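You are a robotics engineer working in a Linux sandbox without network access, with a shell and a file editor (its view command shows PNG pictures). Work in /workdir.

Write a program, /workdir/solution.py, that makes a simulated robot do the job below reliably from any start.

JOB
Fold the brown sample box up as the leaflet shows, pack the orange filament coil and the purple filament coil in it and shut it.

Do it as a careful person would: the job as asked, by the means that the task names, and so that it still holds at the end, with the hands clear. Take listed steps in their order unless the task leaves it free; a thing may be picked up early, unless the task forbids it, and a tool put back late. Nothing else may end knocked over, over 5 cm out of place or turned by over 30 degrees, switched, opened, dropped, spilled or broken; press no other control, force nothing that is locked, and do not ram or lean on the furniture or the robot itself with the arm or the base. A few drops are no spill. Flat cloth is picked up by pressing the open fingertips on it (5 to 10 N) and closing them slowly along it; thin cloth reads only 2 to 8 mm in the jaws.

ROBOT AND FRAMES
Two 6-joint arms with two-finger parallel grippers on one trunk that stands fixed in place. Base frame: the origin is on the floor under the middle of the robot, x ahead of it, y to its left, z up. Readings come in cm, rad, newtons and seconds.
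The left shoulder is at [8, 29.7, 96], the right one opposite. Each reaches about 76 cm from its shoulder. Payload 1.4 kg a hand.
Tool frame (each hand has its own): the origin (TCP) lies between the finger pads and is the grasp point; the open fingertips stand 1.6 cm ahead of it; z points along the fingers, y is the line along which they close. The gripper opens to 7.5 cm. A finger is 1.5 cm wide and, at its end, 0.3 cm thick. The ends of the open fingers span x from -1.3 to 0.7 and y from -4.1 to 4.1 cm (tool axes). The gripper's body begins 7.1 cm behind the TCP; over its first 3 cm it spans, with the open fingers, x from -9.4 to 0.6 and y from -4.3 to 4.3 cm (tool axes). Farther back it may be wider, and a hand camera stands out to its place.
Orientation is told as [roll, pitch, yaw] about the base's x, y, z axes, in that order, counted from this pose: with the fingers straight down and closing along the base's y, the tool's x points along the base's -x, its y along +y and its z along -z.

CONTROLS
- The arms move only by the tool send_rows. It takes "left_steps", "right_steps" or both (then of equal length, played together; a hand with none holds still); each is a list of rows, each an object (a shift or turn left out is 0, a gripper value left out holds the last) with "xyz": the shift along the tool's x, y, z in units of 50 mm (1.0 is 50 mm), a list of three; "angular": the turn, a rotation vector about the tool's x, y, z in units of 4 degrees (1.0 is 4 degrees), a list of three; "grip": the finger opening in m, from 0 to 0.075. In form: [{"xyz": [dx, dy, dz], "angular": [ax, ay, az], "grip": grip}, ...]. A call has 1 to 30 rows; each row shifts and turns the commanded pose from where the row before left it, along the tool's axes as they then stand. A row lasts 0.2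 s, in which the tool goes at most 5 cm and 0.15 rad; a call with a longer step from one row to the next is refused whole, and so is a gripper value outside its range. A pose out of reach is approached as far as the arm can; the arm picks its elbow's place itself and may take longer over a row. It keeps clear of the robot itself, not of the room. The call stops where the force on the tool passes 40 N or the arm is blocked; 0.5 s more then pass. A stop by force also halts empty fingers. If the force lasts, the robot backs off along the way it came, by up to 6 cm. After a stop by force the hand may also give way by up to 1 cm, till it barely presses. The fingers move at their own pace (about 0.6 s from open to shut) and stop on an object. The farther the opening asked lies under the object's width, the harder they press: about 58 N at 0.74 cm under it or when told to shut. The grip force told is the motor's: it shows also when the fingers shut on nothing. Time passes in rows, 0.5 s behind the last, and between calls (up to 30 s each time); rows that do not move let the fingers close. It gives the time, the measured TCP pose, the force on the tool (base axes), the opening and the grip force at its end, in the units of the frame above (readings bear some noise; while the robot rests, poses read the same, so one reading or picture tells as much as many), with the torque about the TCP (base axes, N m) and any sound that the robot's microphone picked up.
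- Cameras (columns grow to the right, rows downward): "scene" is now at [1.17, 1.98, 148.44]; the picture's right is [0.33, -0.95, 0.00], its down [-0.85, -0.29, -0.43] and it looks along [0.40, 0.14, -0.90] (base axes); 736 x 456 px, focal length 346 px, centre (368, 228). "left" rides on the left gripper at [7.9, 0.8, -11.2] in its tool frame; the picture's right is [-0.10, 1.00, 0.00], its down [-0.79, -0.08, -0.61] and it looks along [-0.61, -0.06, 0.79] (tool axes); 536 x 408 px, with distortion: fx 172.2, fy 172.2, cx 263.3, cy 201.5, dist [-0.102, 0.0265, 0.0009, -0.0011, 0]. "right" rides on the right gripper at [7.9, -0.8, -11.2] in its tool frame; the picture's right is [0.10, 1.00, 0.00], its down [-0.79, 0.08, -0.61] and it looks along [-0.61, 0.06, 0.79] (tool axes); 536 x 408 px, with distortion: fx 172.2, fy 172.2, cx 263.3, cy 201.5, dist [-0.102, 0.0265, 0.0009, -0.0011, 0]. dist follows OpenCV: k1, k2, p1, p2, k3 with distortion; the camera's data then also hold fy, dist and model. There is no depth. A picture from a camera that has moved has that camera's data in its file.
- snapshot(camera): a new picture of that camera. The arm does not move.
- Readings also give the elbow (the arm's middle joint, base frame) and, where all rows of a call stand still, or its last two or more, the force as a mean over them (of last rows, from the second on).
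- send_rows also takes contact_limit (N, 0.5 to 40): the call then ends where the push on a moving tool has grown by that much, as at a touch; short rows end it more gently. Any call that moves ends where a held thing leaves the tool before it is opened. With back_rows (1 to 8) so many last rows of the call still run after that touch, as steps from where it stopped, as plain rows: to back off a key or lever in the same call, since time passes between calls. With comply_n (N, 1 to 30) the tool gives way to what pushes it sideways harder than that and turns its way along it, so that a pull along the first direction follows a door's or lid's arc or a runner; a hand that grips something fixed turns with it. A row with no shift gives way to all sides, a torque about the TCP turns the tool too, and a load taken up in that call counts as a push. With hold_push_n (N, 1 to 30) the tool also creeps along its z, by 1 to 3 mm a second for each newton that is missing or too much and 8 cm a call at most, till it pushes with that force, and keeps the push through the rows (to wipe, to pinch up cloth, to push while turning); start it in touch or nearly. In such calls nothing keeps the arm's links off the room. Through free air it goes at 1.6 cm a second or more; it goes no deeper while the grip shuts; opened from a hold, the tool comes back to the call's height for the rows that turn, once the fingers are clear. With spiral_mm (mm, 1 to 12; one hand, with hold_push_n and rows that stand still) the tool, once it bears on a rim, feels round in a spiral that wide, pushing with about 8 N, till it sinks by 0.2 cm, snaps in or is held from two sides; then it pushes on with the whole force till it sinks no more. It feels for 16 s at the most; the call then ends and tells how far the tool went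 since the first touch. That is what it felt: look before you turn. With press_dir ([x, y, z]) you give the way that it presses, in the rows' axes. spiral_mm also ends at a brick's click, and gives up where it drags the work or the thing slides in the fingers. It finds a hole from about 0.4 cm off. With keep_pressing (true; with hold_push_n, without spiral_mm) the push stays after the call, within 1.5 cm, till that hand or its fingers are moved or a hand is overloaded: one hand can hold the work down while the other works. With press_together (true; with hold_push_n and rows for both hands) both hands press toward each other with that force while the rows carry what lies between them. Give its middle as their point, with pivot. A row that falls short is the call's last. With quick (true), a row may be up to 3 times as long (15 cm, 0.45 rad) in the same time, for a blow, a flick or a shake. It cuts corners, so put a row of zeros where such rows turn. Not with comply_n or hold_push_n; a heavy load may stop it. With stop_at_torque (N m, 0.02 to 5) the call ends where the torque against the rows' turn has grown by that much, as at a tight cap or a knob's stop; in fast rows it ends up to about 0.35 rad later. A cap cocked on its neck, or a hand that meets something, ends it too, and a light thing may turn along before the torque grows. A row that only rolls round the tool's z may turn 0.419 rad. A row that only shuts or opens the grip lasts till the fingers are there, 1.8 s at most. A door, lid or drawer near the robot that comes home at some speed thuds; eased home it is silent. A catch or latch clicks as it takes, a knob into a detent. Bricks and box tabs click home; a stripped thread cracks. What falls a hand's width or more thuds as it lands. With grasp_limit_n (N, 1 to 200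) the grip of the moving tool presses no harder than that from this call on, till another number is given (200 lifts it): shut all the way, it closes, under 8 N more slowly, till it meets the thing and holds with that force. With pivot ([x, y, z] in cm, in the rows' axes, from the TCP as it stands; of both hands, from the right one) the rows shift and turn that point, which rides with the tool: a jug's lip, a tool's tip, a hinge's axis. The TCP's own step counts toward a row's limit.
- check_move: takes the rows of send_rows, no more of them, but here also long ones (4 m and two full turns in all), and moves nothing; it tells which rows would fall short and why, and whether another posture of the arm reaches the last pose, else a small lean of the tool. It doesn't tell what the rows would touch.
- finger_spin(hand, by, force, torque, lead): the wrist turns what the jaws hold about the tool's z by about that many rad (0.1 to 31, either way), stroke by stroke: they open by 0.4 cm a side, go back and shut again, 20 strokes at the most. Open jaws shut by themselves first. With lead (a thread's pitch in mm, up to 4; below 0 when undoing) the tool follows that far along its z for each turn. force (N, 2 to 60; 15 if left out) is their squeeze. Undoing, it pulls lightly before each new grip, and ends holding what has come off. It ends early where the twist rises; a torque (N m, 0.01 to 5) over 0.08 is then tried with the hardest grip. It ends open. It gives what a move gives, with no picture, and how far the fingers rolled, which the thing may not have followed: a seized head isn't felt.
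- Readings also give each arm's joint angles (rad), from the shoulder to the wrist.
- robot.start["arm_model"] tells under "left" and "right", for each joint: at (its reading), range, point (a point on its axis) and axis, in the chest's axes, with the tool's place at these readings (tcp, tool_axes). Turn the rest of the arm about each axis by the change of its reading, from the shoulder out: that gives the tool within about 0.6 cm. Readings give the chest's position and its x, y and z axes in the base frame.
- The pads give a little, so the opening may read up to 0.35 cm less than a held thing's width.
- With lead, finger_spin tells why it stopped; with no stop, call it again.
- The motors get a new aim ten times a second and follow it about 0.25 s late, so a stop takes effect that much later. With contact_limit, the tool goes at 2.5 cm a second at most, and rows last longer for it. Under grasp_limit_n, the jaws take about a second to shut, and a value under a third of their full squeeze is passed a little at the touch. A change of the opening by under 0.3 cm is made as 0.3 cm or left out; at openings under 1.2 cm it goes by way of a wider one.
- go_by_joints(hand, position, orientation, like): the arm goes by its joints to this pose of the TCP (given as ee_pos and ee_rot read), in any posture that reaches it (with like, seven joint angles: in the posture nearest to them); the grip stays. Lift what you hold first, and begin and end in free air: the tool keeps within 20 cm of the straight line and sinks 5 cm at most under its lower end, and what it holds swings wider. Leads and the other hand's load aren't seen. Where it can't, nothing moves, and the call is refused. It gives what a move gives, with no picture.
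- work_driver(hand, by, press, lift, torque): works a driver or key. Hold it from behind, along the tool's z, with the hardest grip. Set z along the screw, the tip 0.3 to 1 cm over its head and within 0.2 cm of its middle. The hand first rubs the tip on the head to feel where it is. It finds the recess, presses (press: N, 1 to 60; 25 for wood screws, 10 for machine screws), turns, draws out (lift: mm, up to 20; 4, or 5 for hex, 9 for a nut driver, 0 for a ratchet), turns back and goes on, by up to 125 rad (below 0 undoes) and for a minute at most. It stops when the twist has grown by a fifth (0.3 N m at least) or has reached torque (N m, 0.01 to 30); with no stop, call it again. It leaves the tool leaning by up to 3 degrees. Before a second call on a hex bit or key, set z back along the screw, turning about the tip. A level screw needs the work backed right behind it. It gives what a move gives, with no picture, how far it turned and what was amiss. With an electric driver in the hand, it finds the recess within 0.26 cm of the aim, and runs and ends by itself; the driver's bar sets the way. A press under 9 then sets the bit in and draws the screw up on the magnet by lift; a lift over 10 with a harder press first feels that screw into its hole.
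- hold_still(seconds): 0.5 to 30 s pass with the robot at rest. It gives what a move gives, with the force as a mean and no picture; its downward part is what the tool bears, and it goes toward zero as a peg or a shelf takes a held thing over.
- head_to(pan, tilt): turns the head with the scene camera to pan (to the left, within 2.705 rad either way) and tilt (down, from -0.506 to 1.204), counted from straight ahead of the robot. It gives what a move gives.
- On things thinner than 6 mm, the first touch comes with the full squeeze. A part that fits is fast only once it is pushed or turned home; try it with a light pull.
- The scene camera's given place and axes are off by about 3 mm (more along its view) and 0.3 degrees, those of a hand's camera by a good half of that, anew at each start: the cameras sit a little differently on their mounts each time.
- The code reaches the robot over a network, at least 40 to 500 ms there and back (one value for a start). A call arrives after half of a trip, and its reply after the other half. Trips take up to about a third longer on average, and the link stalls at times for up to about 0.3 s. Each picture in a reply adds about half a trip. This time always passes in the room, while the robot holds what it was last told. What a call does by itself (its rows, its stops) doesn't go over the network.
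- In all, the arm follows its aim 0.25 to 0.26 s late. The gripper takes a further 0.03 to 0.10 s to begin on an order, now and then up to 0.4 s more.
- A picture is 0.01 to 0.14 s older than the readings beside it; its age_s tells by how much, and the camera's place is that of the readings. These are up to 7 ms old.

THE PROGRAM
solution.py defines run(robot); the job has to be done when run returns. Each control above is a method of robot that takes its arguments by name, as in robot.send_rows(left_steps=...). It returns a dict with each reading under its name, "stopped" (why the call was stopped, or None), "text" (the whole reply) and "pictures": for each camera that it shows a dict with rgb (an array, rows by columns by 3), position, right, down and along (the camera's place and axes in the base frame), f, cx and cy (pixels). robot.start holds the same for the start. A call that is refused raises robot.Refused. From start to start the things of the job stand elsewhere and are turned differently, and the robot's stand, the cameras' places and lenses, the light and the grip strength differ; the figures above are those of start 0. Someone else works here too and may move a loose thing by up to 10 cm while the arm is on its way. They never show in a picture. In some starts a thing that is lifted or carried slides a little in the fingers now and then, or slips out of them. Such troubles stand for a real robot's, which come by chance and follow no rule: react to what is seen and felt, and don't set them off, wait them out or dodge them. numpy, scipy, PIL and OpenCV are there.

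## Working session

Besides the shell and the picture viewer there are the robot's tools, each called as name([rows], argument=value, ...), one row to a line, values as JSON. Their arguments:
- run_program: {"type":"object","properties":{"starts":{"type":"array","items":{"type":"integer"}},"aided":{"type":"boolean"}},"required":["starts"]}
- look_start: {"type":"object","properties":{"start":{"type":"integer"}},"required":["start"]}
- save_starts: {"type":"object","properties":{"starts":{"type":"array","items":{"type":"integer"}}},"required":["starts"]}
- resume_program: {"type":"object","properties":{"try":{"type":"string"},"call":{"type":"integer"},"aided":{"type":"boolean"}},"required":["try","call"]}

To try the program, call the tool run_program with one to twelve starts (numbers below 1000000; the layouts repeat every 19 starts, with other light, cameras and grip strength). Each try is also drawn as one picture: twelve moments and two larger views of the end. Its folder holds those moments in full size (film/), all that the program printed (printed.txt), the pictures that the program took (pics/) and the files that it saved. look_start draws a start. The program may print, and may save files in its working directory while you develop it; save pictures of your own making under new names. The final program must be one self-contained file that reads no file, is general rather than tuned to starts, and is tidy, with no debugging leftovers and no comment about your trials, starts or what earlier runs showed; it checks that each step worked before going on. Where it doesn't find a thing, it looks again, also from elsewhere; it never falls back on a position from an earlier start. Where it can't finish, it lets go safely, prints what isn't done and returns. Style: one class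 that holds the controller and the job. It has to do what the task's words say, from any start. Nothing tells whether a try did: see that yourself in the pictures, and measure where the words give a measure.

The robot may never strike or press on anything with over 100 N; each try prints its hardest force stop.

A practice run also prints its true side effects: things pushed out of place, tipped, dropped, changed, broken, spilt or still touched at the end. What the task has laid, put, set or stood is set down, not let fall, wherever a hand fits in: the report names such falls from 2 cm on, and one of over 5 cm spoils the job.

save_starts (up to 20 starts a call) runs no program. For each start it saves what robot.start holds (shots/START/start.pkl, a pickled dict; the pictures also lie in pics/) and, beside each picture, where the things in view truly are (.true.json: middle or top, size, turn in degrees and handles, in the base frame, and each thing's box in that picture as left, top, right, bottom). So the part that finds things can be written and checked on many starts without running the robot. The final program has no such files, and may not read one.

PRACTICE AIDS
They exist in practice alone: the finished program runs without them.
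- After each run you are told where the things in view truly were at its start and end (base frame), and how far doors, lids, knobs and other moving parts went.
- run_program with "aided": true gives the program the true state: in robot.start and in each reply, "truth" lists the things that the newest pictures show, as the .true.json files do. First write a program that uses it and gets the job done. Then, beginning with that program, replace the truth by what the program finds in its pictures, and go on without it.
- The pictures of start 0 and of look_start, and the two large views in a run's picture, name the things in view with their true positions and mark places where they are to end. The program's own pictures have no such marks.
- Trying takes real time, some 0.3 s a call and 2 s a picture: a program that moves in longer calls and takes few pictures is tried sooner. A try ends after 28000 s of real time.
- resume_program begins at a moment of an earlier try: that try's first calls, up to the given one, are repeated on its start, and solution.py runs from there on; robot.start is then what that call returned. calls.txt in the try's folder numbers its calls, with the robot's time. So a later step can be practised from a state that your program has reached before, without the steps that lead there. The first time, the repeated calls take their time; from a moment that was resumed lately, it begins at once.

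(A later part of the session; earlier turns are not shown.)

```bash
cd /workdir && cat src/c_job.py
```

```text
    # ---- trying a step till it has worked ----

    def achieve(self, aim, done, step, unsure=None, tries=4):
        """Repeat a step till its aim is met. After a halt, let go and find the box anew; unsure gives
        the angle and spread of the folds that the halted step may have changed."""
        for _ in range(tries):
            if done():
                return
            try:
                step()
                self.wary = True
            except Halted:
                for name, guess in (unsure or {}).items():
                    self.expect(name, *guess)
                before = self.state[BOX].copy()
                self.locate(np.arange(-30, 31, 3))
                self.wary = self.off_place(before) > 2
        if not done():
            raise Stuck(aim)

    # ---- sliding the box ----

    def on_floor(self, hand, u, v, height, press=0.0, step=None):
        """The shut fingertips over the box's floor, so far from its middle towards that hand, leaning from the other."""
        side = 1 if hand == "left" else -1
        return self.at((u, side * v, height), lean(0, -90 * side, 28, 15), 0, push=(0, 0, -press), step=step)

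    def hold_floor(self, hand, u, v):
        self.swing(**{hand: self.on_floor(hand, u, v + 1.5, 10)})
        self.look(hand)
        self.move(**{hand: [self.on_floor(hand, u, v, 2), self.on_floor(hand, u, v, CARD, step=0.7),
                            self.on_floor(hand, u, v, CARD, 4)]})
        self.insist(**{hand: [self.on_floor(hand, u, v, CARD, 17 if hand == "left" else 8)]})

    def leave_floor(self, hand, u, v, away=1.5):
        self.move(**{hand: [self.on_floor(hand, u, v, CARD), self.on_floor(hand, u, v + 1.5, 10),
                            self.on_floor(hand, u, v + away, 10 + away / 7)]})

    def carry(self, hand, place):
        """Slide the box, which that hand holds, to this x, y and yaw."""
        position, rotation = self.aimed(hand)
        tip, rotation = self.local(position + rotation @ TIPS), yawed(-self.state[2]) @ rotation
        self.state[BOX] = place
        self.loosen(0.5, 1.5)
        self.move(1.5, **{hand: [self.at(tip, rotation)]})

    def drag_box(self, place):
        """Press the fingertips on the blank and slide it towards this x, y and yaw; turning it takes both hands."""
        u = np.clip(40 - self.state[0], -5, 5 if self.fold(("side", 1)) < 20 else 2)
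        misses = {hand: self.solve(hand, *self.on_floor(hand, u, 11, CARD)[:2])[1] for hand in HANDS}
        hands = HANDS if max(misses.values()) < 0.3 else [min(HANDS, key=misses.get)]

        def pressing(height, press=0.0, step=None):
            return {hand: self.on_floor(hand, u, 11 if hands == HANDS else 5, height, press, step) for hand in hands}

        def through(*stages):
            self.move(**{hand: [stage[hand] for stage in stages] for hand in hands})

        self.swing(**pressing(9))
        for hand in hands:
            self.look(hand)
        start = self.state[BOX].copy()
        way = np.clip(place - start, -40, 40) * [1, 1, hands == HANDS]
        through(pressing(8), pressing(2), pressing(CARD, step=0.7), pressing(CARD, 9))
        stages = [pressing(CARD, 9, 1.5)]
        for part in steps(0, 1, 1 / max(np.linalg.norm(way * [1, 1, 0.2]), 1)):
            self.state[BOX] = start + part * way
            stages.append({hand: point._replace(push=point.push + 4.2 * unit(point.position - stages[-1][hand].position))
                           for hand, point in pressing(CARD, 9, 1.5).items()})
        through(*stages[1:])
        through(pressing(CARD), pressing(9))
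        self.loosen(1, 3 if hands == HANDS else 7)
        self.look(hands[0])
        if "right" in hands:
            self.stand_by("right")

    def shift_box(self, place):
        """Take the box by the top of a side wall and slide it to this x, y and yaw."""
        side = 1 if self.state[0] + place[0] < 72 else -1

        def across(out, up, grip, step=None):
            return self.at((side * (7.65 + out), 1.5, up), lean(-90), grip, step=step)

        self.swing(left=across(0, 9, 4))
        self.look("left")
        self.move(left=[across(0, 8, 4), across(0, 4.2, 4, 1.2), across(0, 4.2, 0.3), across(0, 4.2, 0)])
        self.check_grasp("left")
        self.carry("left", place)
        self.move(left=[across(0, 4.2, 3.5), across(0.3, 9, 4)])
        self.loosen(0.5, 1.5)
        self.look("left")

    def bring_box(self, place, slack=3.5):
        for _ in range(4):
            if self.off_place(place) > slack:
                (self.shift_box if self.clicks else self.drag_box)(place)

    def stand_by(self, hand):
        """Wait high up beside the box, out of the other hand's way."""
        self.swing(**{hand: self.at((0, 14, 12), lean(0), 0) if hand == "left" else self.above(32, -25, 14, lean(0), 0)})

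    # ---- raising a panel from the table ----

    def jaws(self, name, inner, roll, gap, grip=None, press=0.0, step=None, even=False):
        """The left jaws across a crease: the inner fingertip so far out and up from it, the outer one raised by roll."""
        crease = CREASES[name]
        outward = np.append(polar(1, crease.bearing), 0)
        aside = -np.sign(lean(crease.yaw)[:, 1] @ outward) * gap / 2
        point = self.at(np.append(crease.place, inner[1]) + inner[0] * outward, lean(crease.yaw, crease.bearing, roll),
                        gap if grip is None else grip, aside, (0, 0, -press), step)
        return point._replace(contact=TIPS) if even else point

    def most_roll(self, name, inner, gap):
        joints = self.aim["left"]
        for roll in range(15, CREASES[name].roll + 1, 5):
            joints, miss = self.solve("left", *self.jaws(name, inner, roll + 2, gap)[:2], joints)
            if miss > 0.3:
                return max(roll - 5, 15)
        return roll

    def review(self, name, angle, spread, shift=0.4):
        """Look at a panel that has just been let go."""
        if self.unsure["left"]:
            self.anchor("left")
        self.expect(name, angle, spread)
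        self.loosen(shift, 2 * shift)
        self.look("left")

    def pry(self, name):
        """Pinch the panel between its crease and its edge and roll the hand, so that it stays up a little."""
        out, up = polar(CREASES[name].width, self.fold(name))
        gap, most = min(out + 1.9, 7.5), min(self.most_roll(name, (0, CARD), out), 45)
        inner, level = out + 0.55 - gap, -2.3
        landed = self.jaws(name, (inner, CARD), level, gap, press=11, even=True)
        self.move(left=[self.jaws(name, (inner, 1.4 + up), level, gap), self.jaws(name, (inner, CARD), level, gap, step=0.5)])
        self.move(left=[landed] + [landed._replace(grip=grip, step=ONE_ROW) for grip in steps(gap, out - 0.2, 0.45)]
                  + [self.jaws(name, (-0.3, CARD), roll, out + 0.1, out - (0.5 if roll < 24 else 0.8),
                               min(17, 11 + 2 * (roll + 3)), ONE_ROW)
                     for roll in np.r_[[level + 1] * 3, steps(level + 1, 16, 3.2), steps(16, most, 5)]])
        self.move(left=[self.jaws(name, (-0.3, 0.6), most, 7.5), self.jaws(name, (-0.5, 4), 0.7 * most, 7.5),
                        self.jaws(name, (-1, 5.5), -2, 7.5)])
        self.review(name, self.fold(name) + 10, 8)

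    def bend(self, name, angle, place):
        """Clamp the raised panel's edge, slide the box to its place by it, and lay the panel over to this angle."""
        width, start = CREASES[name].width, self.fold(name)
        out, up = polar(width, start)
        depth = min(up - 0.1, 2.4)
        radius = width - depth

        def clamped(angle):
            inner = polar(radius, angle) + polar(CARD / 2, angle + 90) + [0, CARD / 2]
            return self.jaws(name, inner, angle - 90, CARD, 0, 3, ONE_ROW)

        path = [self.jaws(name, (out - 6, up + 1.5), 0, 7.5), self.jaws(name, (out - 6, up - depth + 0.3), 0, 7.5, step=1)]
        for rising in np.arange(start, 89, 8):
            edge, gap = polar(width, rising), min(depth / np.tan(np.radians(rising)), out) + CARD
            path.append(self.jaws(name, (edge[0] + 0.15 - gap, edge[1] - depth + 0.15), 0, gap, press=3, step=ONE_ROW))
        self.move(left=path + [clamped(90)])
        self.check_grasp("left")
        if self.off_place(place) > 0.7:
            self.carry("left", place)
        angle = min(angle, 90 + self.most_roll(name, polar(radius, 135), CARD))
        self.move(left=[clamped(a) for a in steps(90, angle, 5)])
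        self.wait(2)
        rest = 0.6 * angle - 5
        out, up = polar(width, rest)
        self.move(left=[clamped(a) for a in steps(angle, min(rest + 10, 90), 7)]
                  + [self.jaws(name, (out - 5, up - 1.5), 0, 7.5, step=1), self.jaws(name, (out - 5, up + 1.5), 0, 7.5)])
        self.review(name, rest, 10, 0.7)

    def press_over(self, name, angle):
        """With one fingertip holding the box down behind the crease, lay the panel over with the other."""
        width, press = CREASES[name].width, 20
        out, up = polar(width, self.fold(name))
        behind = min(6.7 - out, width + 0.8)
        roll = min(self.most_roll(name, (-behind, CARD), 4), 35)
        radius = min(behind * np.sin(np.radians(roll)), width - 1.2)

        def pressing(angle):
            span = polar(radius, angle) + polar(CARD / 2, angle - 90) + [behind, -0.3]
            return self.jaws(name, (-behind, 0.45), bearing_of(span), np.hypot(*span),
                             press=press, step=ONE_ROW, even=True)

        path = [self.jaws(name, (-behind, up + 1.5), 2, 7.5), self.jaws(name, (-behind, CARD), 2, 7.5, step=1.2),
                self.jaws(name, (-behind, CARD), 2, 7.5, press=press)]
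        shut = behind * np.cos(np.radians(roll)) + CARD
        path += [self.jaws(name, (-behind, CARD + 0.15 * part), 2 + part * (roll - 2), 7.5 + part ** 2 * (shut - 7.5),
                           press=press, step=ONE_ROW) for part in steps(0, 1, 0.11)]
        self.move(left=path + [pressing(a) for a in steps(90 + roll, angle, 5)])
        self.wait(2)
        rest = 0.6 * angle - 8
        self.move(left=[self.jaws(name, (-behind, CARD), 15, 7.5, press=15, step=1),
                        self.jaws(name, (-behind, CARD), 2, 7.5, step=1), self.jaws(name, (-behind, width + 1.5), 2, 7.5)])
        self.review(name, rest, 10, 0.7)

    def crease(self, name, least, rest, place, onward):
        """Work a panel up step by step towards the rest angle, while the box goes from one place on to the other."""
        if self.fold(name) < 22:
            self.bring_box(place)
        self.swing(left=self.jaws(name, (-1, 9), -2, 7.5))
        self.move(left=[self.jaws(name, (-1, 4 + polar(3, self.fold(name))[1]), -2, 7.5)])
        self.look("left")
        if self.off_place(place) > 6 and self.fold(name) < 22:
            raise Halted("the box has been moved")
        presses = 0
        for _ in range(7):
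            if self.fold(name) >= least or presses == 2:
                break
            try:
                if self.fold(name) < 22:
                    self.pry(name)
                elif self.fold(name) < 46:
                    self.bend(name, min(130, (rest + 5) / 0.6), onward)
                else:
                    self.press_over(name, min((rest + 10) / 0.6 + 10 * presses, 178))
                    presses += 1
            except Halted:
                self.back_off("left", 9)
                self.review(name, self.fold(name) + 10, 12, 0.8)
        self.move(left=[self.jaws(name, (-3, 9), 0, 7.5)])

    def raise_panel(self, name, least, rest, place, onward):
        self.achieve(f"a panel does not stay up: {name}", lambda: self.fold(name) > least - 5,
                     lambda: self.crease(name, least, rest, place, onward), {name: (0.6 * rest, 10)})

    def lay_side(self, side):
        """While the right hand holds the box down, lay a side wall over onto the floor, so that it springs back upright."""
        name, hold = ("side", side), (-0.75 - 1.75 * side, 4)

        def touching(out, up, inward=0.0, down=0.0, step=None):
            return self.at((side * (7.65 + out), 4, up), lean(-90, -90, 18), 0, push=(-side * inward, 0, -down), step=step)

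        out, force, inside = polar(5.8, self.fold(name))[0], 3.0, -3.7
        self.swing(left=touching(out + 2, 10))
        self.hold_floor("right", *hold)
        self.move(left=[touching(out + 2, 9), touching(out + 2, 4), touching(out + 0.4, 4, step=0.8),
                        touching(0.4, 4, 1.5, step=0.7), touching(-1.5, 3.6, force, step=0.6),
                        touching(inside, 3.1, force, 1, 0.5)])
        with suppress(Halted):
            for _ in range(4):
                short = side * self.tip("left")[0] - 7.65 - inside
                if short < 0.2:
                    break
                force += min(1.2 * short, 1.5)
                self.move(left=[touching(inside, 3.1, force, 1)])
            self.move(left=[touching(inside, 2.9, force, 3, 0.3)])
            self.wait(1)
        self.move(left=[touching(inside, 3.3, step=1), touching(-2, 4.2), touching(1.5, 4.5), touching(1.5, 10)])
        self.leave_floor("right", *hold, 27)
        for end in (-1, 1):
            self.expect(("ear", side, end), -2, 4)
        self.review(name, 80, 5, 0.5)

    def raise_side(self, side):
        name = ("side", side)
        self.raise_panel(name, 48, 70, (self.far_x if side > 0 else self.near_x, 16, 0), (self.near_x + (side > 0), 16, 0))
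        with suppress(Stuck):
            self.achieve("", lambda: self.fold(name) > 76, lambda: self.lay_side(side), {name: (70, 6)}, 2)
        self.achieve("a side wall does not stay up", lambda: self.fold(name) > 68, lambda: self.lay_side(side), {name: (70, 6)}, 2)

    # ---- the ears ----

    def on_ear(self, ear, angle, height, grip, press=0.0, step=None):
        """The jaws across an ear that stands at this angle, the fingertips so far up its side wall."""
        _, side, end = ear
        rotation, shift = panel_frames({("side", side): min(self.fold(("side", side)) + 5, 90), ear: angle})[ear]
        x, z = np.array([0, side * end, 0]), np.array([-side, 0, 0])
        tip = rotation @ [side * (7.65 + height), end * (7.82 + (3.4 if side < 0 else 4.4)), 0] + shift
        tool = np.array([x, np.cross(z, x), z]).T @ about([0, 1, 0], -20 * (side > 0))
        return self.at(tip, rotation @ tool, grip, push=(0, 0, -press), step=step)

    def twist_ear(self, hand, ear, angle, press):
        """Pinch an ear from above and turn it this far in, so that it springs back to about a right angle."""
        start, height = max(self.fold(ear), -10), 3.9
        gap = min(3.5 + 0.12 * (start - self.fold(ear)), 7.5)
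        self.swing(**{hand: self.on_ear(ear, start, 9, gap)})
        self.look(hand)
        self.move(**{hand: [self.on_ear(ear, start, 6.5, gap), self.on_ear(ear, start, height, gap, step=1),
                            self.on_ear(ear, start, height, 0.3), self.on_ear(ear, start, height, 0)]})
< truncated lines 282-491 >
..., 0, push=(0, *push), step=step)

    def lift_back(self):
        """Lift the back wall and the lid by the flap, so that they stay up a little."""
        self.swing(left=self.on_flap(0, self.fold("flap") - 90, 9, 4.5))
        self.look("left")
        start = self.fold("flap") - 90
        self.move(left=[self.on_flap(0, start, 6.5, 4.5), self.on_flap(0, start, 3, 4.5, 1.2), self.on_flap(0, start, 3, 0.3),
                        self.on_flap(0, start, 3, 0)])
        self.check_grasp("left")
        self.move(left=[self.on_flap(a, start + 0.9 * a, 3, 0, ONE_ROW) for a in steps(0, 62, 3)])
        self.move(left=[self.on_flap(a, start + 0.9 * a, 3, 0, ONE_ROW) for a in steps(62, 31, 4)]
                  + [self.on_flap(30, start + 28, 3, 4.5), self.on_flap(30, start + 28, 8, 4.5), self.on_flap(30, 0, 11, 4.5)])
        self.expect("back", 16, 3)
        self.expect("lid", 1, 2)
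        self.look("left")

    def beyond_lid(self):
        """The way of the left fingertips from above, round the flap and down behind the lid."""
        back, lid = self.fold("back"), self.fold("lid")
        return [self.nudging("left", lid_face(back + 12, lid, 24), 20, step=3),
                self.nudging("left", lid_face(back - 8, lid, 21), 52), self.nudging("left", lid_face(back - 8, lid, 13), 52)]

    def raise_back(self):
        """While the right hand holds the box down, push the back wall upright once."""
        self.bring_box(self.lid_place, 2)
        self.swing(left=self.on_flap(self.fold("back"), -15, 9, 4.5))
        self.hold_floor("right", 1, -2)
        if self.fold("back") < 10:
            self.lift_back()
        back, lid = self.fold("back"), self.fold("lid")
        self.move(left=self.beyond_lid())
        self.move(left=[self.nudging("left", lid_face(a, lid + 4, np.interp(a, [30, 70], [13, 7])), 52, (-1.5, 0), ONE_ROW)
                        for a in np.r_[steps(back - 8, 93, 4), 93, 93]])
        self.expect("back", 33, 4.1)
        self.expect("lid", 1, 2)
        self.move(left=[self.nudging("left", lid_face(a, lid, radius), 52) for a, radius in ((65, 7), (45, 11))]
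                  + self.beyond_lid()[::-1])
        self.leave_floor("right", 1, -2, 27)
        self.look("right")

    def on_lid(self, lid, force, step=0.6):
        return self.nudging("left", lid_face(90, lid, 6), 42, -polar(force, lid - 5), step)

    def lower_lid(self):
        """With the right hand against the front wall, push the back wall upright and the lid half down."""
        self.swing(left=self.beyond_lid()[0], right=self.nudging("right", (-15, 10), 45))
        self.look("right")
        back, rest = self.fold("back"), self.fold("lid")
        self.move(right=[self.nudging("right", (-11, 4.6), 52), self.nudging("right", (-8.6, 4.6), 52, step=0.7)],
                  left=self.beyond_lid() + [self.nudging("left", lid_face(back - 5, rest, 6.5), 62)])
        for back, lid, radius, roll, force, dip in ((back, 0, 6, 62, 1, 0), (65, 8, 5, 62, 2, 5), (80, 10, 4.6, 60, 3, 10),
                                                    (90, 18, 4.5, 56, 3, 20), (90, 32, 4.8, 52, 3, 25), (90, 46, 5.4, 47, 2.5, 30)):
            self.move(left=[self.nudging("left", lid_face(back, max(lid, rest), radius), roll, -polar(force, dip), 0.6)],
                      right=[self.nudging("right", (-8.55, 4.6), 52, (0.4 * polar(force, dip)[0], 0))])
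        self.move(left=[self.on_lid(58, 2)])
        self.move(right=[self.nudging("right", (-12.5, 5.5), 52), self.nudging("right", (-14, 13), 45)])
        self.expect("back", 89, 1.5)
        self.expect("lid", 62, 4.1)
        self.expect("flap", self.fold("flap") + 3, 3)
        self.loosen(0.8, 2)
        self.look("right")

    def tuck_flap(self):
        """Fold the flap under with the right fingertips and lead it down behind the front wall."""
        def guiding(lid, flap, push=(0, 0), step=0.5):
            return self.nudging("right", lid_face(90, lid, 3.4, flap), 32, push, step)

        start, rest = self.fold("lid"), self.fold("flap")
        self.move(right=[guiding(start, rest - 30, step=2), guiding(start, rest - 4)])
        for lid, flap, push, force in ((start, rest + 12, (1, 0), 2), (start, 98, (2, 0), 2.5), (start + 1, 114, (2.5, 0), 3),
                                       (71, 112, (2.5, -0.5), 4), (76, 106, (2, -1), 5)):
            self.move(right=[guiding(lid, flap, push)], left=[self.on_lid(lid - start + 58, force)])
        self.move(left=[self.on_lid(76, 5)],
                  right=[self.nudging("right", (-8.5, 7.8), 35, step=0.6), self.nudging("right", (-14, 12), 45)])
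        self.expect("lid", 80, 4.1)
        self.expect("flap", 95, 6)
        self.loosen(0.6, 2)
        self.look("right")
        if self.fold("flap") < 80:
            raise Halted("the flap is not behind the front wall")

    def press_lid(self):
        def pressing(lid, force, step=None):
            return self.nudging("right", lid_face(90, lid, 13.5), 30, (0, -force), step)

        self.move(right=[self.nudging("right", (-9, 13), 35), pressing(70, 0)])
        self.insist(right=[pressing(90, 4, 0.5)], left=[self.on_lid(90, 4, 0.3)])
        self.insist(right=[pressing(90, 9)])
        self.wait(3)
        self.move(left=[self.on_lid(90, 0), self.nudging("left", (7, 13), 30)])
        self.move(right=[pressing(90, 0), self.nudging("right", (-5.5, 8), 30, step=0.5), self.nudging("right", (-14, 14), 45)])
        self.wait(3)
        for name, spread in (("back", 3), ("lid", 6), ("flap", 3)):
            self.expect(name, 90, spread)
        self.loosen(0.6, 2)
        self.look("right")

    def close_lid(self):
        self.bring_box(self.lid_place)
        self.lower_lid()
        self.tuck_flap()
        self.press_lid()

    # ---- the coils ----

    def on_coil(self, middle, bearing, pitch, height, grip=None, step=None, press=0.0):
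        """The right jaws across a coil's wall, on its right as seen along a bearing."""
        return self.above(*(middle + polar(COIL_WALL, bearing - 90)), height, lean(bearing, pitch=pitch), grip, step, press)

    def reaching(self, middle):
        """The bearing of a place from the right shoulder, and the least pitch with which the hand reaches a coil there."""
        bearing = bearing_of(middle - self.arms["right"].points[0, :2])
        for pitch in (15, 25, 31, 37, 42, 47):
            if max(self.solve("right", *self.on_coil(middle, bearing, pitch, height)[:2])[1] for height in (0.4, 7)) < 0.1:
                break
        return bearing, pitch

    def take_coil(self, colour):
        """Go over a coil, see where it lies now, and lift it by its wall; gives the hand's pitch."""
        for _ in range(3):
            aim = self.coils[colour]
            self.swing(right=self.on_coil(aim, *self.reaching(aim), 9, 5.5))
            middle = find_coil(self.rectified("right", self.picture("right")), colour)
            if middle is None and self.wary:
                raise Halted("the coil is not where it was")
            self.coils[colour] = aim if middle is None else middle
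            if np.linalg.norm(self.coils[colour] - aim) < 3:
                break
        grasp = (self.coils[colour], *self.reaching(self.coils[colour]))
        self.move(right=[self.on_coil(*grasp, 7, 5.5), self.on_coil(*grasp, 3), self.on_coil(*grasp, 0.3, step=1)])
        self.move(right=[self.on_coil(*grasp, 0.3, 0)] * 7, grasp_limit_n=30)
        self.check_grasp("right", 1.1, 2.6)
        self.move(right=[self.on_coil(*grasp, 2.5, step=1)])
        self.check_grasp("right", 1.1, 2.6)
        return grasp[2]

    def set_coil(self, middle, bearing, pitch, base):
        """Lower the held coil onto what lies so high, and let go."""
        place = (middle, bearing, pitch)
        self.insist(right=[self.on_coil(*place, base + 2, step=1.5), self.on_coil(*place, base + 0.3, step=0.7, press=2)])
        self.move(right=[self.on_coil(*place, base + 0.3, 2.7)] * 3 + [self.on_coil(*place, 10, step=1.5)], grasp_limit_n=200)

    def room(self, middle):
        """The free room round a coil at this place, to the box and to where it and the right fingers will be at work."""
        rotations, shifts = placed_panels(self.state)
        box = np.vstack([SIDES[name][0] @ rotation[:2, :2].T + shift[:2] for name, rotation, shift in zip(NAMES, rotations, shifts)])
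        x, y, _ = self.front_place
        zones = [[(a, b) for a in xs for b in (low, 60)]
                 for xs, low in (((self.far_x - 13.5, self.near_x + 13.5), y - 16.5), ((x - 2, x + 7), y - 22))]
        return -max(cv2.pointPolygonTest(cv2.convexHull(np.float32(points)), tuple(map(float, middle)), True)
                    for points in [box] + zones) - COIL_RADIUS

    def put_aside(self, colour):
        """Move a coil to the nearest free spot on the table."""
        def cost(spot):
            crowded = max(1.5 - self.room(spot), 0) + sum(max(13.5 - np.linalg.norm(spot - self.coils[other]), 0)
                                                         for other in COILS if other != colour)
            return np.linalg.norm(spot - self.coils[colour]) + 8 * crowded

        self.find_coils(*COILS)
        spot = min((np.array([x, y]) for x in np.arange(self.table.near + 6, 58) for y in np.arange(self.table.right + 3.5, 0)), key=cost)
        pitch = self.take_coil(colour)
        bearing, least = self.reaching(spot)
        self.move(right=[self.on_coil(spot, bearing, max(pitch, least), 3)])
        self.set_coil(spot, bearing, max(pitch, least), 0)
        self.find_coils(*COILS)

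    def clear_coils(self):
        self.find_coils(*COILS)
        for colour in COILS:
            with suppress(Stuck):
                self.achieve("", lambda: self.room(self.coils[colour]) > -0.3, lambda: self.put_aside(colour), tries=3)

    def off_middle(self, colour):
        """Where a coil lies, in (u, v) from its place in the box."""
        return self.local([*self.coils[colour], TABLE])[:2] - COIL_PLACE

    def check_coil(self, colour, base):
        """From over the box, see where this coil has got to."""
        camera = self.picture("right")
        self.track("right", camera)
        middle = find_coil(self.rectified("right", camera), colour, base)
        if middle is None:
            self.find_coils(colour)
        else:
            self.coils[colour] = middle

    def centre_coil(self, colour, base):
        """Push a coil that lies in the box to the middle, from within its ring."""
        off = self.off_middle(colour)
        path = [(off, 9, 2.5), (off, base + 0.6, 1.5), (-2.9 * unit(off), base + 0.6, 0.6), (np.zeros(2), base + 1, 1), (np.zeros(2), 10, 2.5)]
        points = [self.at((*(COIL_PLACE + place), height), lean(0, pitch=20), 0, step=step) for place, height, step in path]
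        self.swing(right=points[0])
        self.move(right=points[1:])
        self.check_coil(colour, base)

    def pack_coil(self, colour, base):
        if np.abs(self.off_middle(colour)).max() < 4:
            return self.centre_coil(colour, base)
        try:
            pitch = self.take_coil(colour)
            self.move(right=[self.on_coil(self.coils[colour], self.reaching(self.coils[colour])[0], pitch, 10)])
            self.swing(right=self.on_coil(self.point(*COIL_PLACE, 0)[:2], self.state[2], pitch, 10))
            self.check_grasp("right", 1.1, 2.6)
            self.look("right")
        except Halted:
            if 1.1 < self.gap("right") < 2.6 and self.grip["right"] == 0:
                back = (self.coils[colour], *self.reaching(self.coils[colour]))
                self.swing(right=self.on_coil(*back, 10))
                self.set_coil(*back, 0)
            self.find_coils(colour)
            raise
        middle = self.point(*COIL_PLACE, 0)[:2]
        self.move(right=[self.on_coil(middle, self.state[2], pitch, 8)])
        self.set_coil(middle, self.state[2], pitch, base)
        self.check_coil(colour, base)

    # ---- the job ----

    def lay_out(self):
        """Find the things, learn the arms' errors from the blank, and choose where the box is worked."""
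        self.state[BOX] = 40, 10, 0
        self.table = find_table(self.locate(np.arange(-180, 180, 3)))
        self.near_x = max(38, self.table.near + 8.5)
        self.far_x = np.clip(self.table.far - 17, 33, self.near_x)
        self.front_place = (max(38, self.table.near + 7), 8, 0)
        self.lid_place = (self.front_place[0], 6, 0)
        x, y = np.clip(self.state[:2] - [3, 0], [30, 8], [42, 22])
        for k in range(2):
            self.swing(left=self.above(x, y + 12 + 3 * k, 10 - 4 * k, lean(-10 - 40 * k, -30, 15 + 20 * k), 0),
                       right=self.above(x, y - 22 - 3 * k, 14 - 3 * k, lean(30 + 30 * k, 60, 30 + 10 * k), 0))
            for hand in HANDS:
                self.track(hand, self.picture(hand))
        self.back_off("left")
        self.clear_coils()
        place = (self.far_x, 19, 0)
        self.achieve("the blank cannot be brought within reach", lambda: self.off_place(place) < 2.5,
                     lambda: self.bring_box(place, 2.5))

    def fold_up(self):
        far, near = (self.far_x, 10, 0), (self.near_x, 10, 0)
        ears = [("ear", side, 1) for side in (-1, 1)]
        self.raise_panel("inner", 37, 45, (self.far_x, 19, 0), (self.far_x, 16, 0))
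        for side in (1, -1):
            self.raise_side(side)
        self.clear_coils()
        self.fold_ears()
        self.fold_front()
        with suppress(Stuck):
            self.achieve("", lambda: min(map(self.fold, ears)) >= 86, self.tuck_ears, {ear: (80, 7) for ear in ears}, 2)
        self.raise_panel("flap", 64, 72, far, far)
        self.raise_panel(("wing", 1), 86, 88, far, near)
        self.raise_panel(("wing", -1), 86, 88, near, near)
        self.achieve("the back wall does not come up", lambda: self.fold("back") > 22, self.raise_back, {"back": (25, 5)})

    def pack(self):
        self.find_coils(*COILS)
        for level, colour in enumerate(sorted(COILS, key=lambda colour: self.coils[colour][0])):
            self.achieve(f"the {colour} coil is not in the box", lambda: np.abs(self.off_middle(colour)).max() < 1.2,
                         lambda: self.pack_coil(colour, CARD + level * COIL_HEIGHT), tries=7)

    def shut(self):
        self.achieve("the lid does not stay shut", lambda: self.fold("lid") + self.fold("back") > 168, self.close_lid,
                     {"back": (50, 8), "lid": (35, 10), "flap": (70, 6)})

    def work(self):
        stages = [("laying out the blank", self.lay_out), ("folding the box", self.fold_up),
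                  ("packing the coils", self.pack), ("shutting the box", self.shut)]
        try:
            while stages:
                stages[0][1]()
                stages.pop(0)
        except (Stuck, Halted, self.robot.Refused) as trouble:
            print(f"Not done: {', '.join(name for name, _ in stages)} ({trouble}).")
        with suppress(Halted, self.robot.Refused):
            self.park(*HANDS)
```

```bash
cd /workdir && sed -n 280,494p src/c_job.py
```

```text
        self.move(**{hand: [self.on_ear(ear, start, 6.5, gap), self.on_ear(ear, start, height, gap, step=1),
                            self.on_ear(ear, start, height, 0.3), self.on_ear(ear, start, height, 0)]})
        self.check_grasp(hand)
        self.move(**{hand: [self.on_ear(ear, a, height, 0, np.interp(a, [0, 70], [0, press]), ONE_ROW)
                            for a in steps(start, angle, 6)]})
        rest = 0.6 * angle - 5
        self.move(**{hand: [self.on_ear(ear, a, height, 0, press, ONE_ROW) for a in steps(angle, rest, 7)]
                     + [self.on_ear(ear, rest, height, 3), self.on_ear(ear, rest, 9, 3)]})
        self.expect(ear, rest - 8, 8)
        self.expect(("side", ear[1]), self.fold(("side", ear[1])), 3)
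        self.loosen(0.7, 3)
        self.look(hand)

    def on_inner(self, u, radius, grip, step=None, front=0.0, roll=None, force=0.0):
        """The right jaws across the inner wall, so far up it; it stands on the front wall's end and leans by roll."""
        roll = self.fold("top") + self.fold("inner") - 93 if roll is None else roll
        out, up = polar(5.81, front) + polar(0.68, front + self.fold("top")) + polar(radius, 90 + roll)
        return self.at((u, -8.15 - out, CARD / 2 + up), lean(0, -90, roll, 12 if u else 22), grip,
                       push=(0, *polar(force, 90 - front)), step=step)

    def take_inner(self, u):
        self.swing(right=raised(self.on_inner(u, 8, 4.5), 6))
        self.look("right")
        self.move(right=[self.on_inner(u, 7.5, 4.5), self.on_inner(u, 3.6, 4.5, 1.2), self.on_inner(u, 3.6, 0.3),
                         self.on_inner(u, 3.6, 0)])
        self.check_grasp("right")

    def leave_inner(self, u):
        self.move(right=[self.on_inner(u, 3.6, 4.5), self.on_inner(u, 8, 4.5), raised(self.on_inner(u, 8, 4.5), 6)])

    def fold_three_ears(self, ears):
        """The right hand holds the box by its inner wall while the left one turns these ears in."""
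        self.bring_box((self.near_x, 16, 0), 6)
        self.stand_by("left")
        self.take_inner(5)
        self.carry("right", (self.near_x, 16, 0))
        for ear in ears:
            for _ in range(2):
                if self.fold(ear) < EAR_IN:
                    self.twist_ear("left", ear, 160 if ear[2] > 0 else 152, 3)
        self.stand_by("left")
        self.carry("right", self.front_place)
        self.leave_inner(5)

    def fold_last_ear(self, ear):
        """The left hand holds the box down while the right one turns this ear in."""
        self.bring_box(self.front_place)
        self.hold_floor("left", 0, 11)
        self.twist_ear("right", ear, 150, 0)
        self.swing(right=self.at((0, -20, 13), lean(0, 90, 30), 0))
        self.leave_floor("left", 0, 11)

    def fold_ears(self):
        *ears, last = ("ear", 1, 1), ("ear", -1, 1), ("ear", -1, -1), ("ear", 1, -1)
        self.achieve("the ears do not stay in", lambda: min(map(self.fold, ears)) >= EAR_IN,
                     lambda: self.fold_three_ears(ears), {ear: (50, 10) for ear in ears})
        self.achieve("the last ear does not stay in", lambda: self.fold(last) >= EAR_IN,
                     lambda: self.fold_last_ear(last), {last: (50, 10)})

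    # ---- the front wall ----

    def lift_front(self):
        """Lift the front wall by the inner wall, so that it stays half up."""
        self.take_inner(0)
        start = self.fold("top") + self.fold("inner") - 93
        self.move(right=[self.on_inner(0, 3.6, 0, ONE_ROW, a, np.interp(a, [0, 56, 84], [start, 12, 25]), 3.5)
                         for a in steps(0, 84, 4)])
        self.move(right=[self.on_inner(0, 3.6, 0, ONE_ROW, a, np.interp(a, [44, 84], [-2, 25])) for a in steps(84, 44, 6)]
                  + [self.on_inner(0, 3.6, 4.5, None, 43, -3), self.on_inner(0, 8, 4.5, None, 43, -3)])
        self.expect("front", 42, 6)
        self.expect("inner", self.fold("inner") + 5, 4)

    def straddle(self, outer, inner, push, step):
        """One right fingertip outside the front wall, the other over the inner wall, both given as (v, w)."""
        span = np.subtract(inner, outer)
        gap, roll = np.hypot(*span), bearing_of(span)
        return self.at((1, *outer), lean(0, 90, roll, 10), gap, -gap / 2, (0, *push), step)._replace(contact=TIPS)

    def folding(self, height, top, total, radius, ahead, down):
        """The outer fingertip so high on the upright front wall, the inner one so far along the inner wall."""
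        return self.straddle((-8.3, height), inner_face(90, top, total, radius), (ahead, -down), 0.4)

    def on_front(self, height, grip, press=0.0, pitch=10, step=0.5):
        """The right jaws across the folded front wall."""
        return self.at((1, -7.8, height), lean(0, pitch=pitch), grip, push=(0, 0, -press), step=step)

    def raise_front(self):
        """Push the front wall upright and begin to fold the inner wall over."""
        def pushing(front, off=0.0, force=0.0, step=None):
            total, roll = self.fold("top") + self.fold("inner"), np.interp(front, [0, 60], [52, 62])
            if total > 72:  # the inner wall already hangs over the box, so the front wall itself takes the push
                outer = [-8.3 - off, CARD / 2] + polar(3.5, 180 - front)
                return self.straddle(outer, outer + polar(6.6, 58), (force, 0), step)
            inner = inner_face(front, self.fold("top"), total + 5 * force, 4) - [off, 0]
            return self.straddle(inner - polar(np.clip(inner[1] - 2.6, CARD, 6.2), roll), inner, (force, 0), step)

        self.swing(right=raised(pushing(self.fold("front"), 4), 7))
        self.move(right=[pushing(self.fold("front"), 4)])
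        self.look("right")
        start = self.fold("front")
        if start < 22:
            raise Halted("the front wall has not come up")
        self.move(right=[pushing(start, 3.5), pushing(start, step=1)]
                  + [pushing(a, 0, 1.5, ONE_ROW) for a in steps(start, 88, 3.5)])
        self.move(right=[self.folding(3.6, 25, 58, 3, 3, 1), self.folding(3.6, 28, 64, 2.2, 2, 3)])
        self.expect("front", 89, 2)
        self.expect("top", self.fold("top") + 4, 3)
        self.expect("inner", max(self.fold("inner"), 58), 4)
        for side in (-1, 1):
            self.expect(("ear", side, -1), 92, 3)

    def on_back_ears(self, height, gap, press=0.0, step=None):
        """The open left fingers laid across the top edges of both back ears."""
        v = 7.82 + polar(3.7, (self.fold(("ear", -1, 1)) + self.fold(("ear", 1, 1))) / 2)[0]
        return self.at((0, v - 1.7, height - 0.3), lean(-90, -90, 55), gap, push=(0, -0.22 * press, -press), step=step)

    def pull_sides(self):
        """Press on the back ears and draw them together, which stands the side walls upright."""
        self.move(left=[self.on_floor("left", 1, 2.5, CARD), self.on_floor("left", 1, 4, 10), self.on_back_ears(10, 7.5)])
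        self.track("left", self.picture("left"))
        self.move(left=[self.on_back_ears(7.5, 7.5), self.on_back_ears(6.2, 7.5, 0, 0.5), self.on_back_ears(6.2, 7.5, 8, 0.5)])
        self.move(left=[self.on_back_ears(6.2 - 0.7 * part, 7.5 - 2.4 * part, 10, ONE_ROW) for part in steps(0, 1, 0.15)])

    def lock_inner(self):
        """Fold the top and the inner wall over, pinch that to the front wall, and press its tabs home with the palm."""
        self.insist(right=[self.folding(2.8, 50, 90, 1.9, 4, 5), self.folding(2.2, 70, 112, 1.9, 5, 10)])
        for slope, radius, ahead, down in ((38, 1.9, 5, 16), (45, 2.1, 5, 18), (55, 2.4, 4, 16), (65, 2.8, 2, 10), (75, 3.2, 2, 8)):
            v, w = inner_face(90, 90, 90 + slope, radius)
            self.insist(right=[self.folding(w - (v + 8.3) / np.tan(np.radians(slope)), 90, 90 + slope, radius, ahead, down)])
        self.insist(right=[self.on_front(1.3, 2.3, 4, 25, 1), self.on_front(0.7, 2, 7, 30)])
        for gap, press in ((0.95, 13), (1.05, 16), (0.85, 18), (0.95, 20), (1.05, 20)):
            self.insist(right=[self.on_front(0.6, 0, 8, 30)] * 6)
            self.insist(right=[self.on_front(0.6, gap, 8, 30)] * 2 + [self.on_front(0.6, gap, 8, 42, 1)])
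            with suppress(Halted):
                for pitch in (48, 53):
                    self.move(right=[self.on_front(0.8, gap, press, pitch, 1)._replace(contact=PALM)] * 4)
            if self.clicks:
                break
        self.insist(right=[self.on_front(0.8, 1.3, 3, 30, 1), self.on_front(1.5, 1.3, 0, 10, 1)],
                    left=[self.on_back_ears(6.5, 6), self.on_back_ears(10, 6)])
        if not self.clicks:
            raise Halted("the tabs have not clicked home")
        self.leave_front()

    def leave_front(self):
        self.move(right=[self.on_front(1.5, 3.5), self.on_front(9, 3.5, step=2)])

    def close_front(self):
        self.bring_box(self.front_place)
        self.hold_floor("left", 1, 2.5)
        if self.fold("front") < 22:
            self.lift_front()
        self.raise_front()
        self.pull_sides()
        self.lock_inner()

    def fold_front(self):
        unsure = {"front": (40, 9), "inner": (65, 10), **{("ear", side, 1): (70, 5) for side in (-1, 1)}}
        self.achieve("the inner wall's tabs do not click home", lambda: self.clicks, self.close_front, unsure)
        for name, angle in (("front", 90), ("top", 85), ("inner", 95)):
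            self.expect(name, angle, 0.7)
        for side in (-1, 1):
            self.expect(("side", side), 90, 1)
            self.expect(("ear", side, -1), 90, 0.5)
            self.expect(("ear", side, 1), 70, 6)
        self.loosen(0.6, 2)

    def tuck_ear(self, side):
        """Sweep a back ear round and pinch it against its side wall, so that it stays at a right angle."""
        def sweeping(angle, height=4.0, grip=None, step=ONE_ROW):
            along, across = polar(4.2, angle)
            gap = min(across + np.interp(angle, [140, 180], [0.9, 0]) + 2 * CARD, 7.5)
            return self.at((side * (7.35 - across + gap / 2), 8.62 + along, height), lean(-90, -90, 27),
                           gap if grip is None else grip, step=step)

        ear = ("ear", side, 1)
        self.swing(left=sweeping(max(self.fold(ear) - 25, 15), 9.5))
        self.look("left")
        start = max(self.fold(ear) - 25, 15)
        self.move(left=[sweeping(start, 7, step=2.5), sweeping(start, step=1.2)]
                  + [sweeping(a) for a in steps(start, 180, 6)] + [sweeping(180, grip=0)] * 4)
        self.move(left=[sweeping(a) for a in steps(180, 85, 12)] + [sweeping(80, 9.5, step=2.5)])
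        self.expect(ear, 97, 6)
        self.look("left")

    def tuck_ears(self):
        """The right hand holds the box by its front wall while the left one sets the back ears."""
        self.swing(right=self.on_front(9, 3.5))
        self.look("right")
        self.move(right=[self.on_front(7.5, 3.5, step=2), self.on_front(1.5, 3.5, step=1.2), self.on_front(1.5, 0.9),
                         self.on_front(1.5, 0, 3)])
        self.check_grasp("right", 0.5)
        if self.off_place(self.front_place) > 2:
            self.carry("right", self.front_place)
        for side in (-1, 1):
            if self.fold(("ear", side, 1)) < 86:
                self.tuck_ear(side)
        self.stand_by("left")
        self.carry("right", (self.far_x, 10, 0))
        self.leave_front()
        self.stand_by("right")

    # ---- the back wall and the lid ----

    def on_flap(self, back, roll, radius, grip, step=None):
        """The left jaws across the flap while the back wall and the lid stand at this angle."""
        out, up = polar(21.14, back) + polar(radius, 90 + roll)
        return self.at((0, 8.15 + out, CARD / 2 + up), lean(0, 90, roll, 15), grip, step=step)

    def nudging(self, hand, place, roll, push=(0, 0), step=None):
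        """The shut fingertips at (v, w), pointing towards the other hand by roll."""
        return self.at((0, *place), lean(0, -90 if hand == "left" else 90, roll, 10), 0, push=(0, *push), step=step)

    def lift_back(self):
        """Lift the back wall and the lid by the flap, so that they stay up a little."""
```

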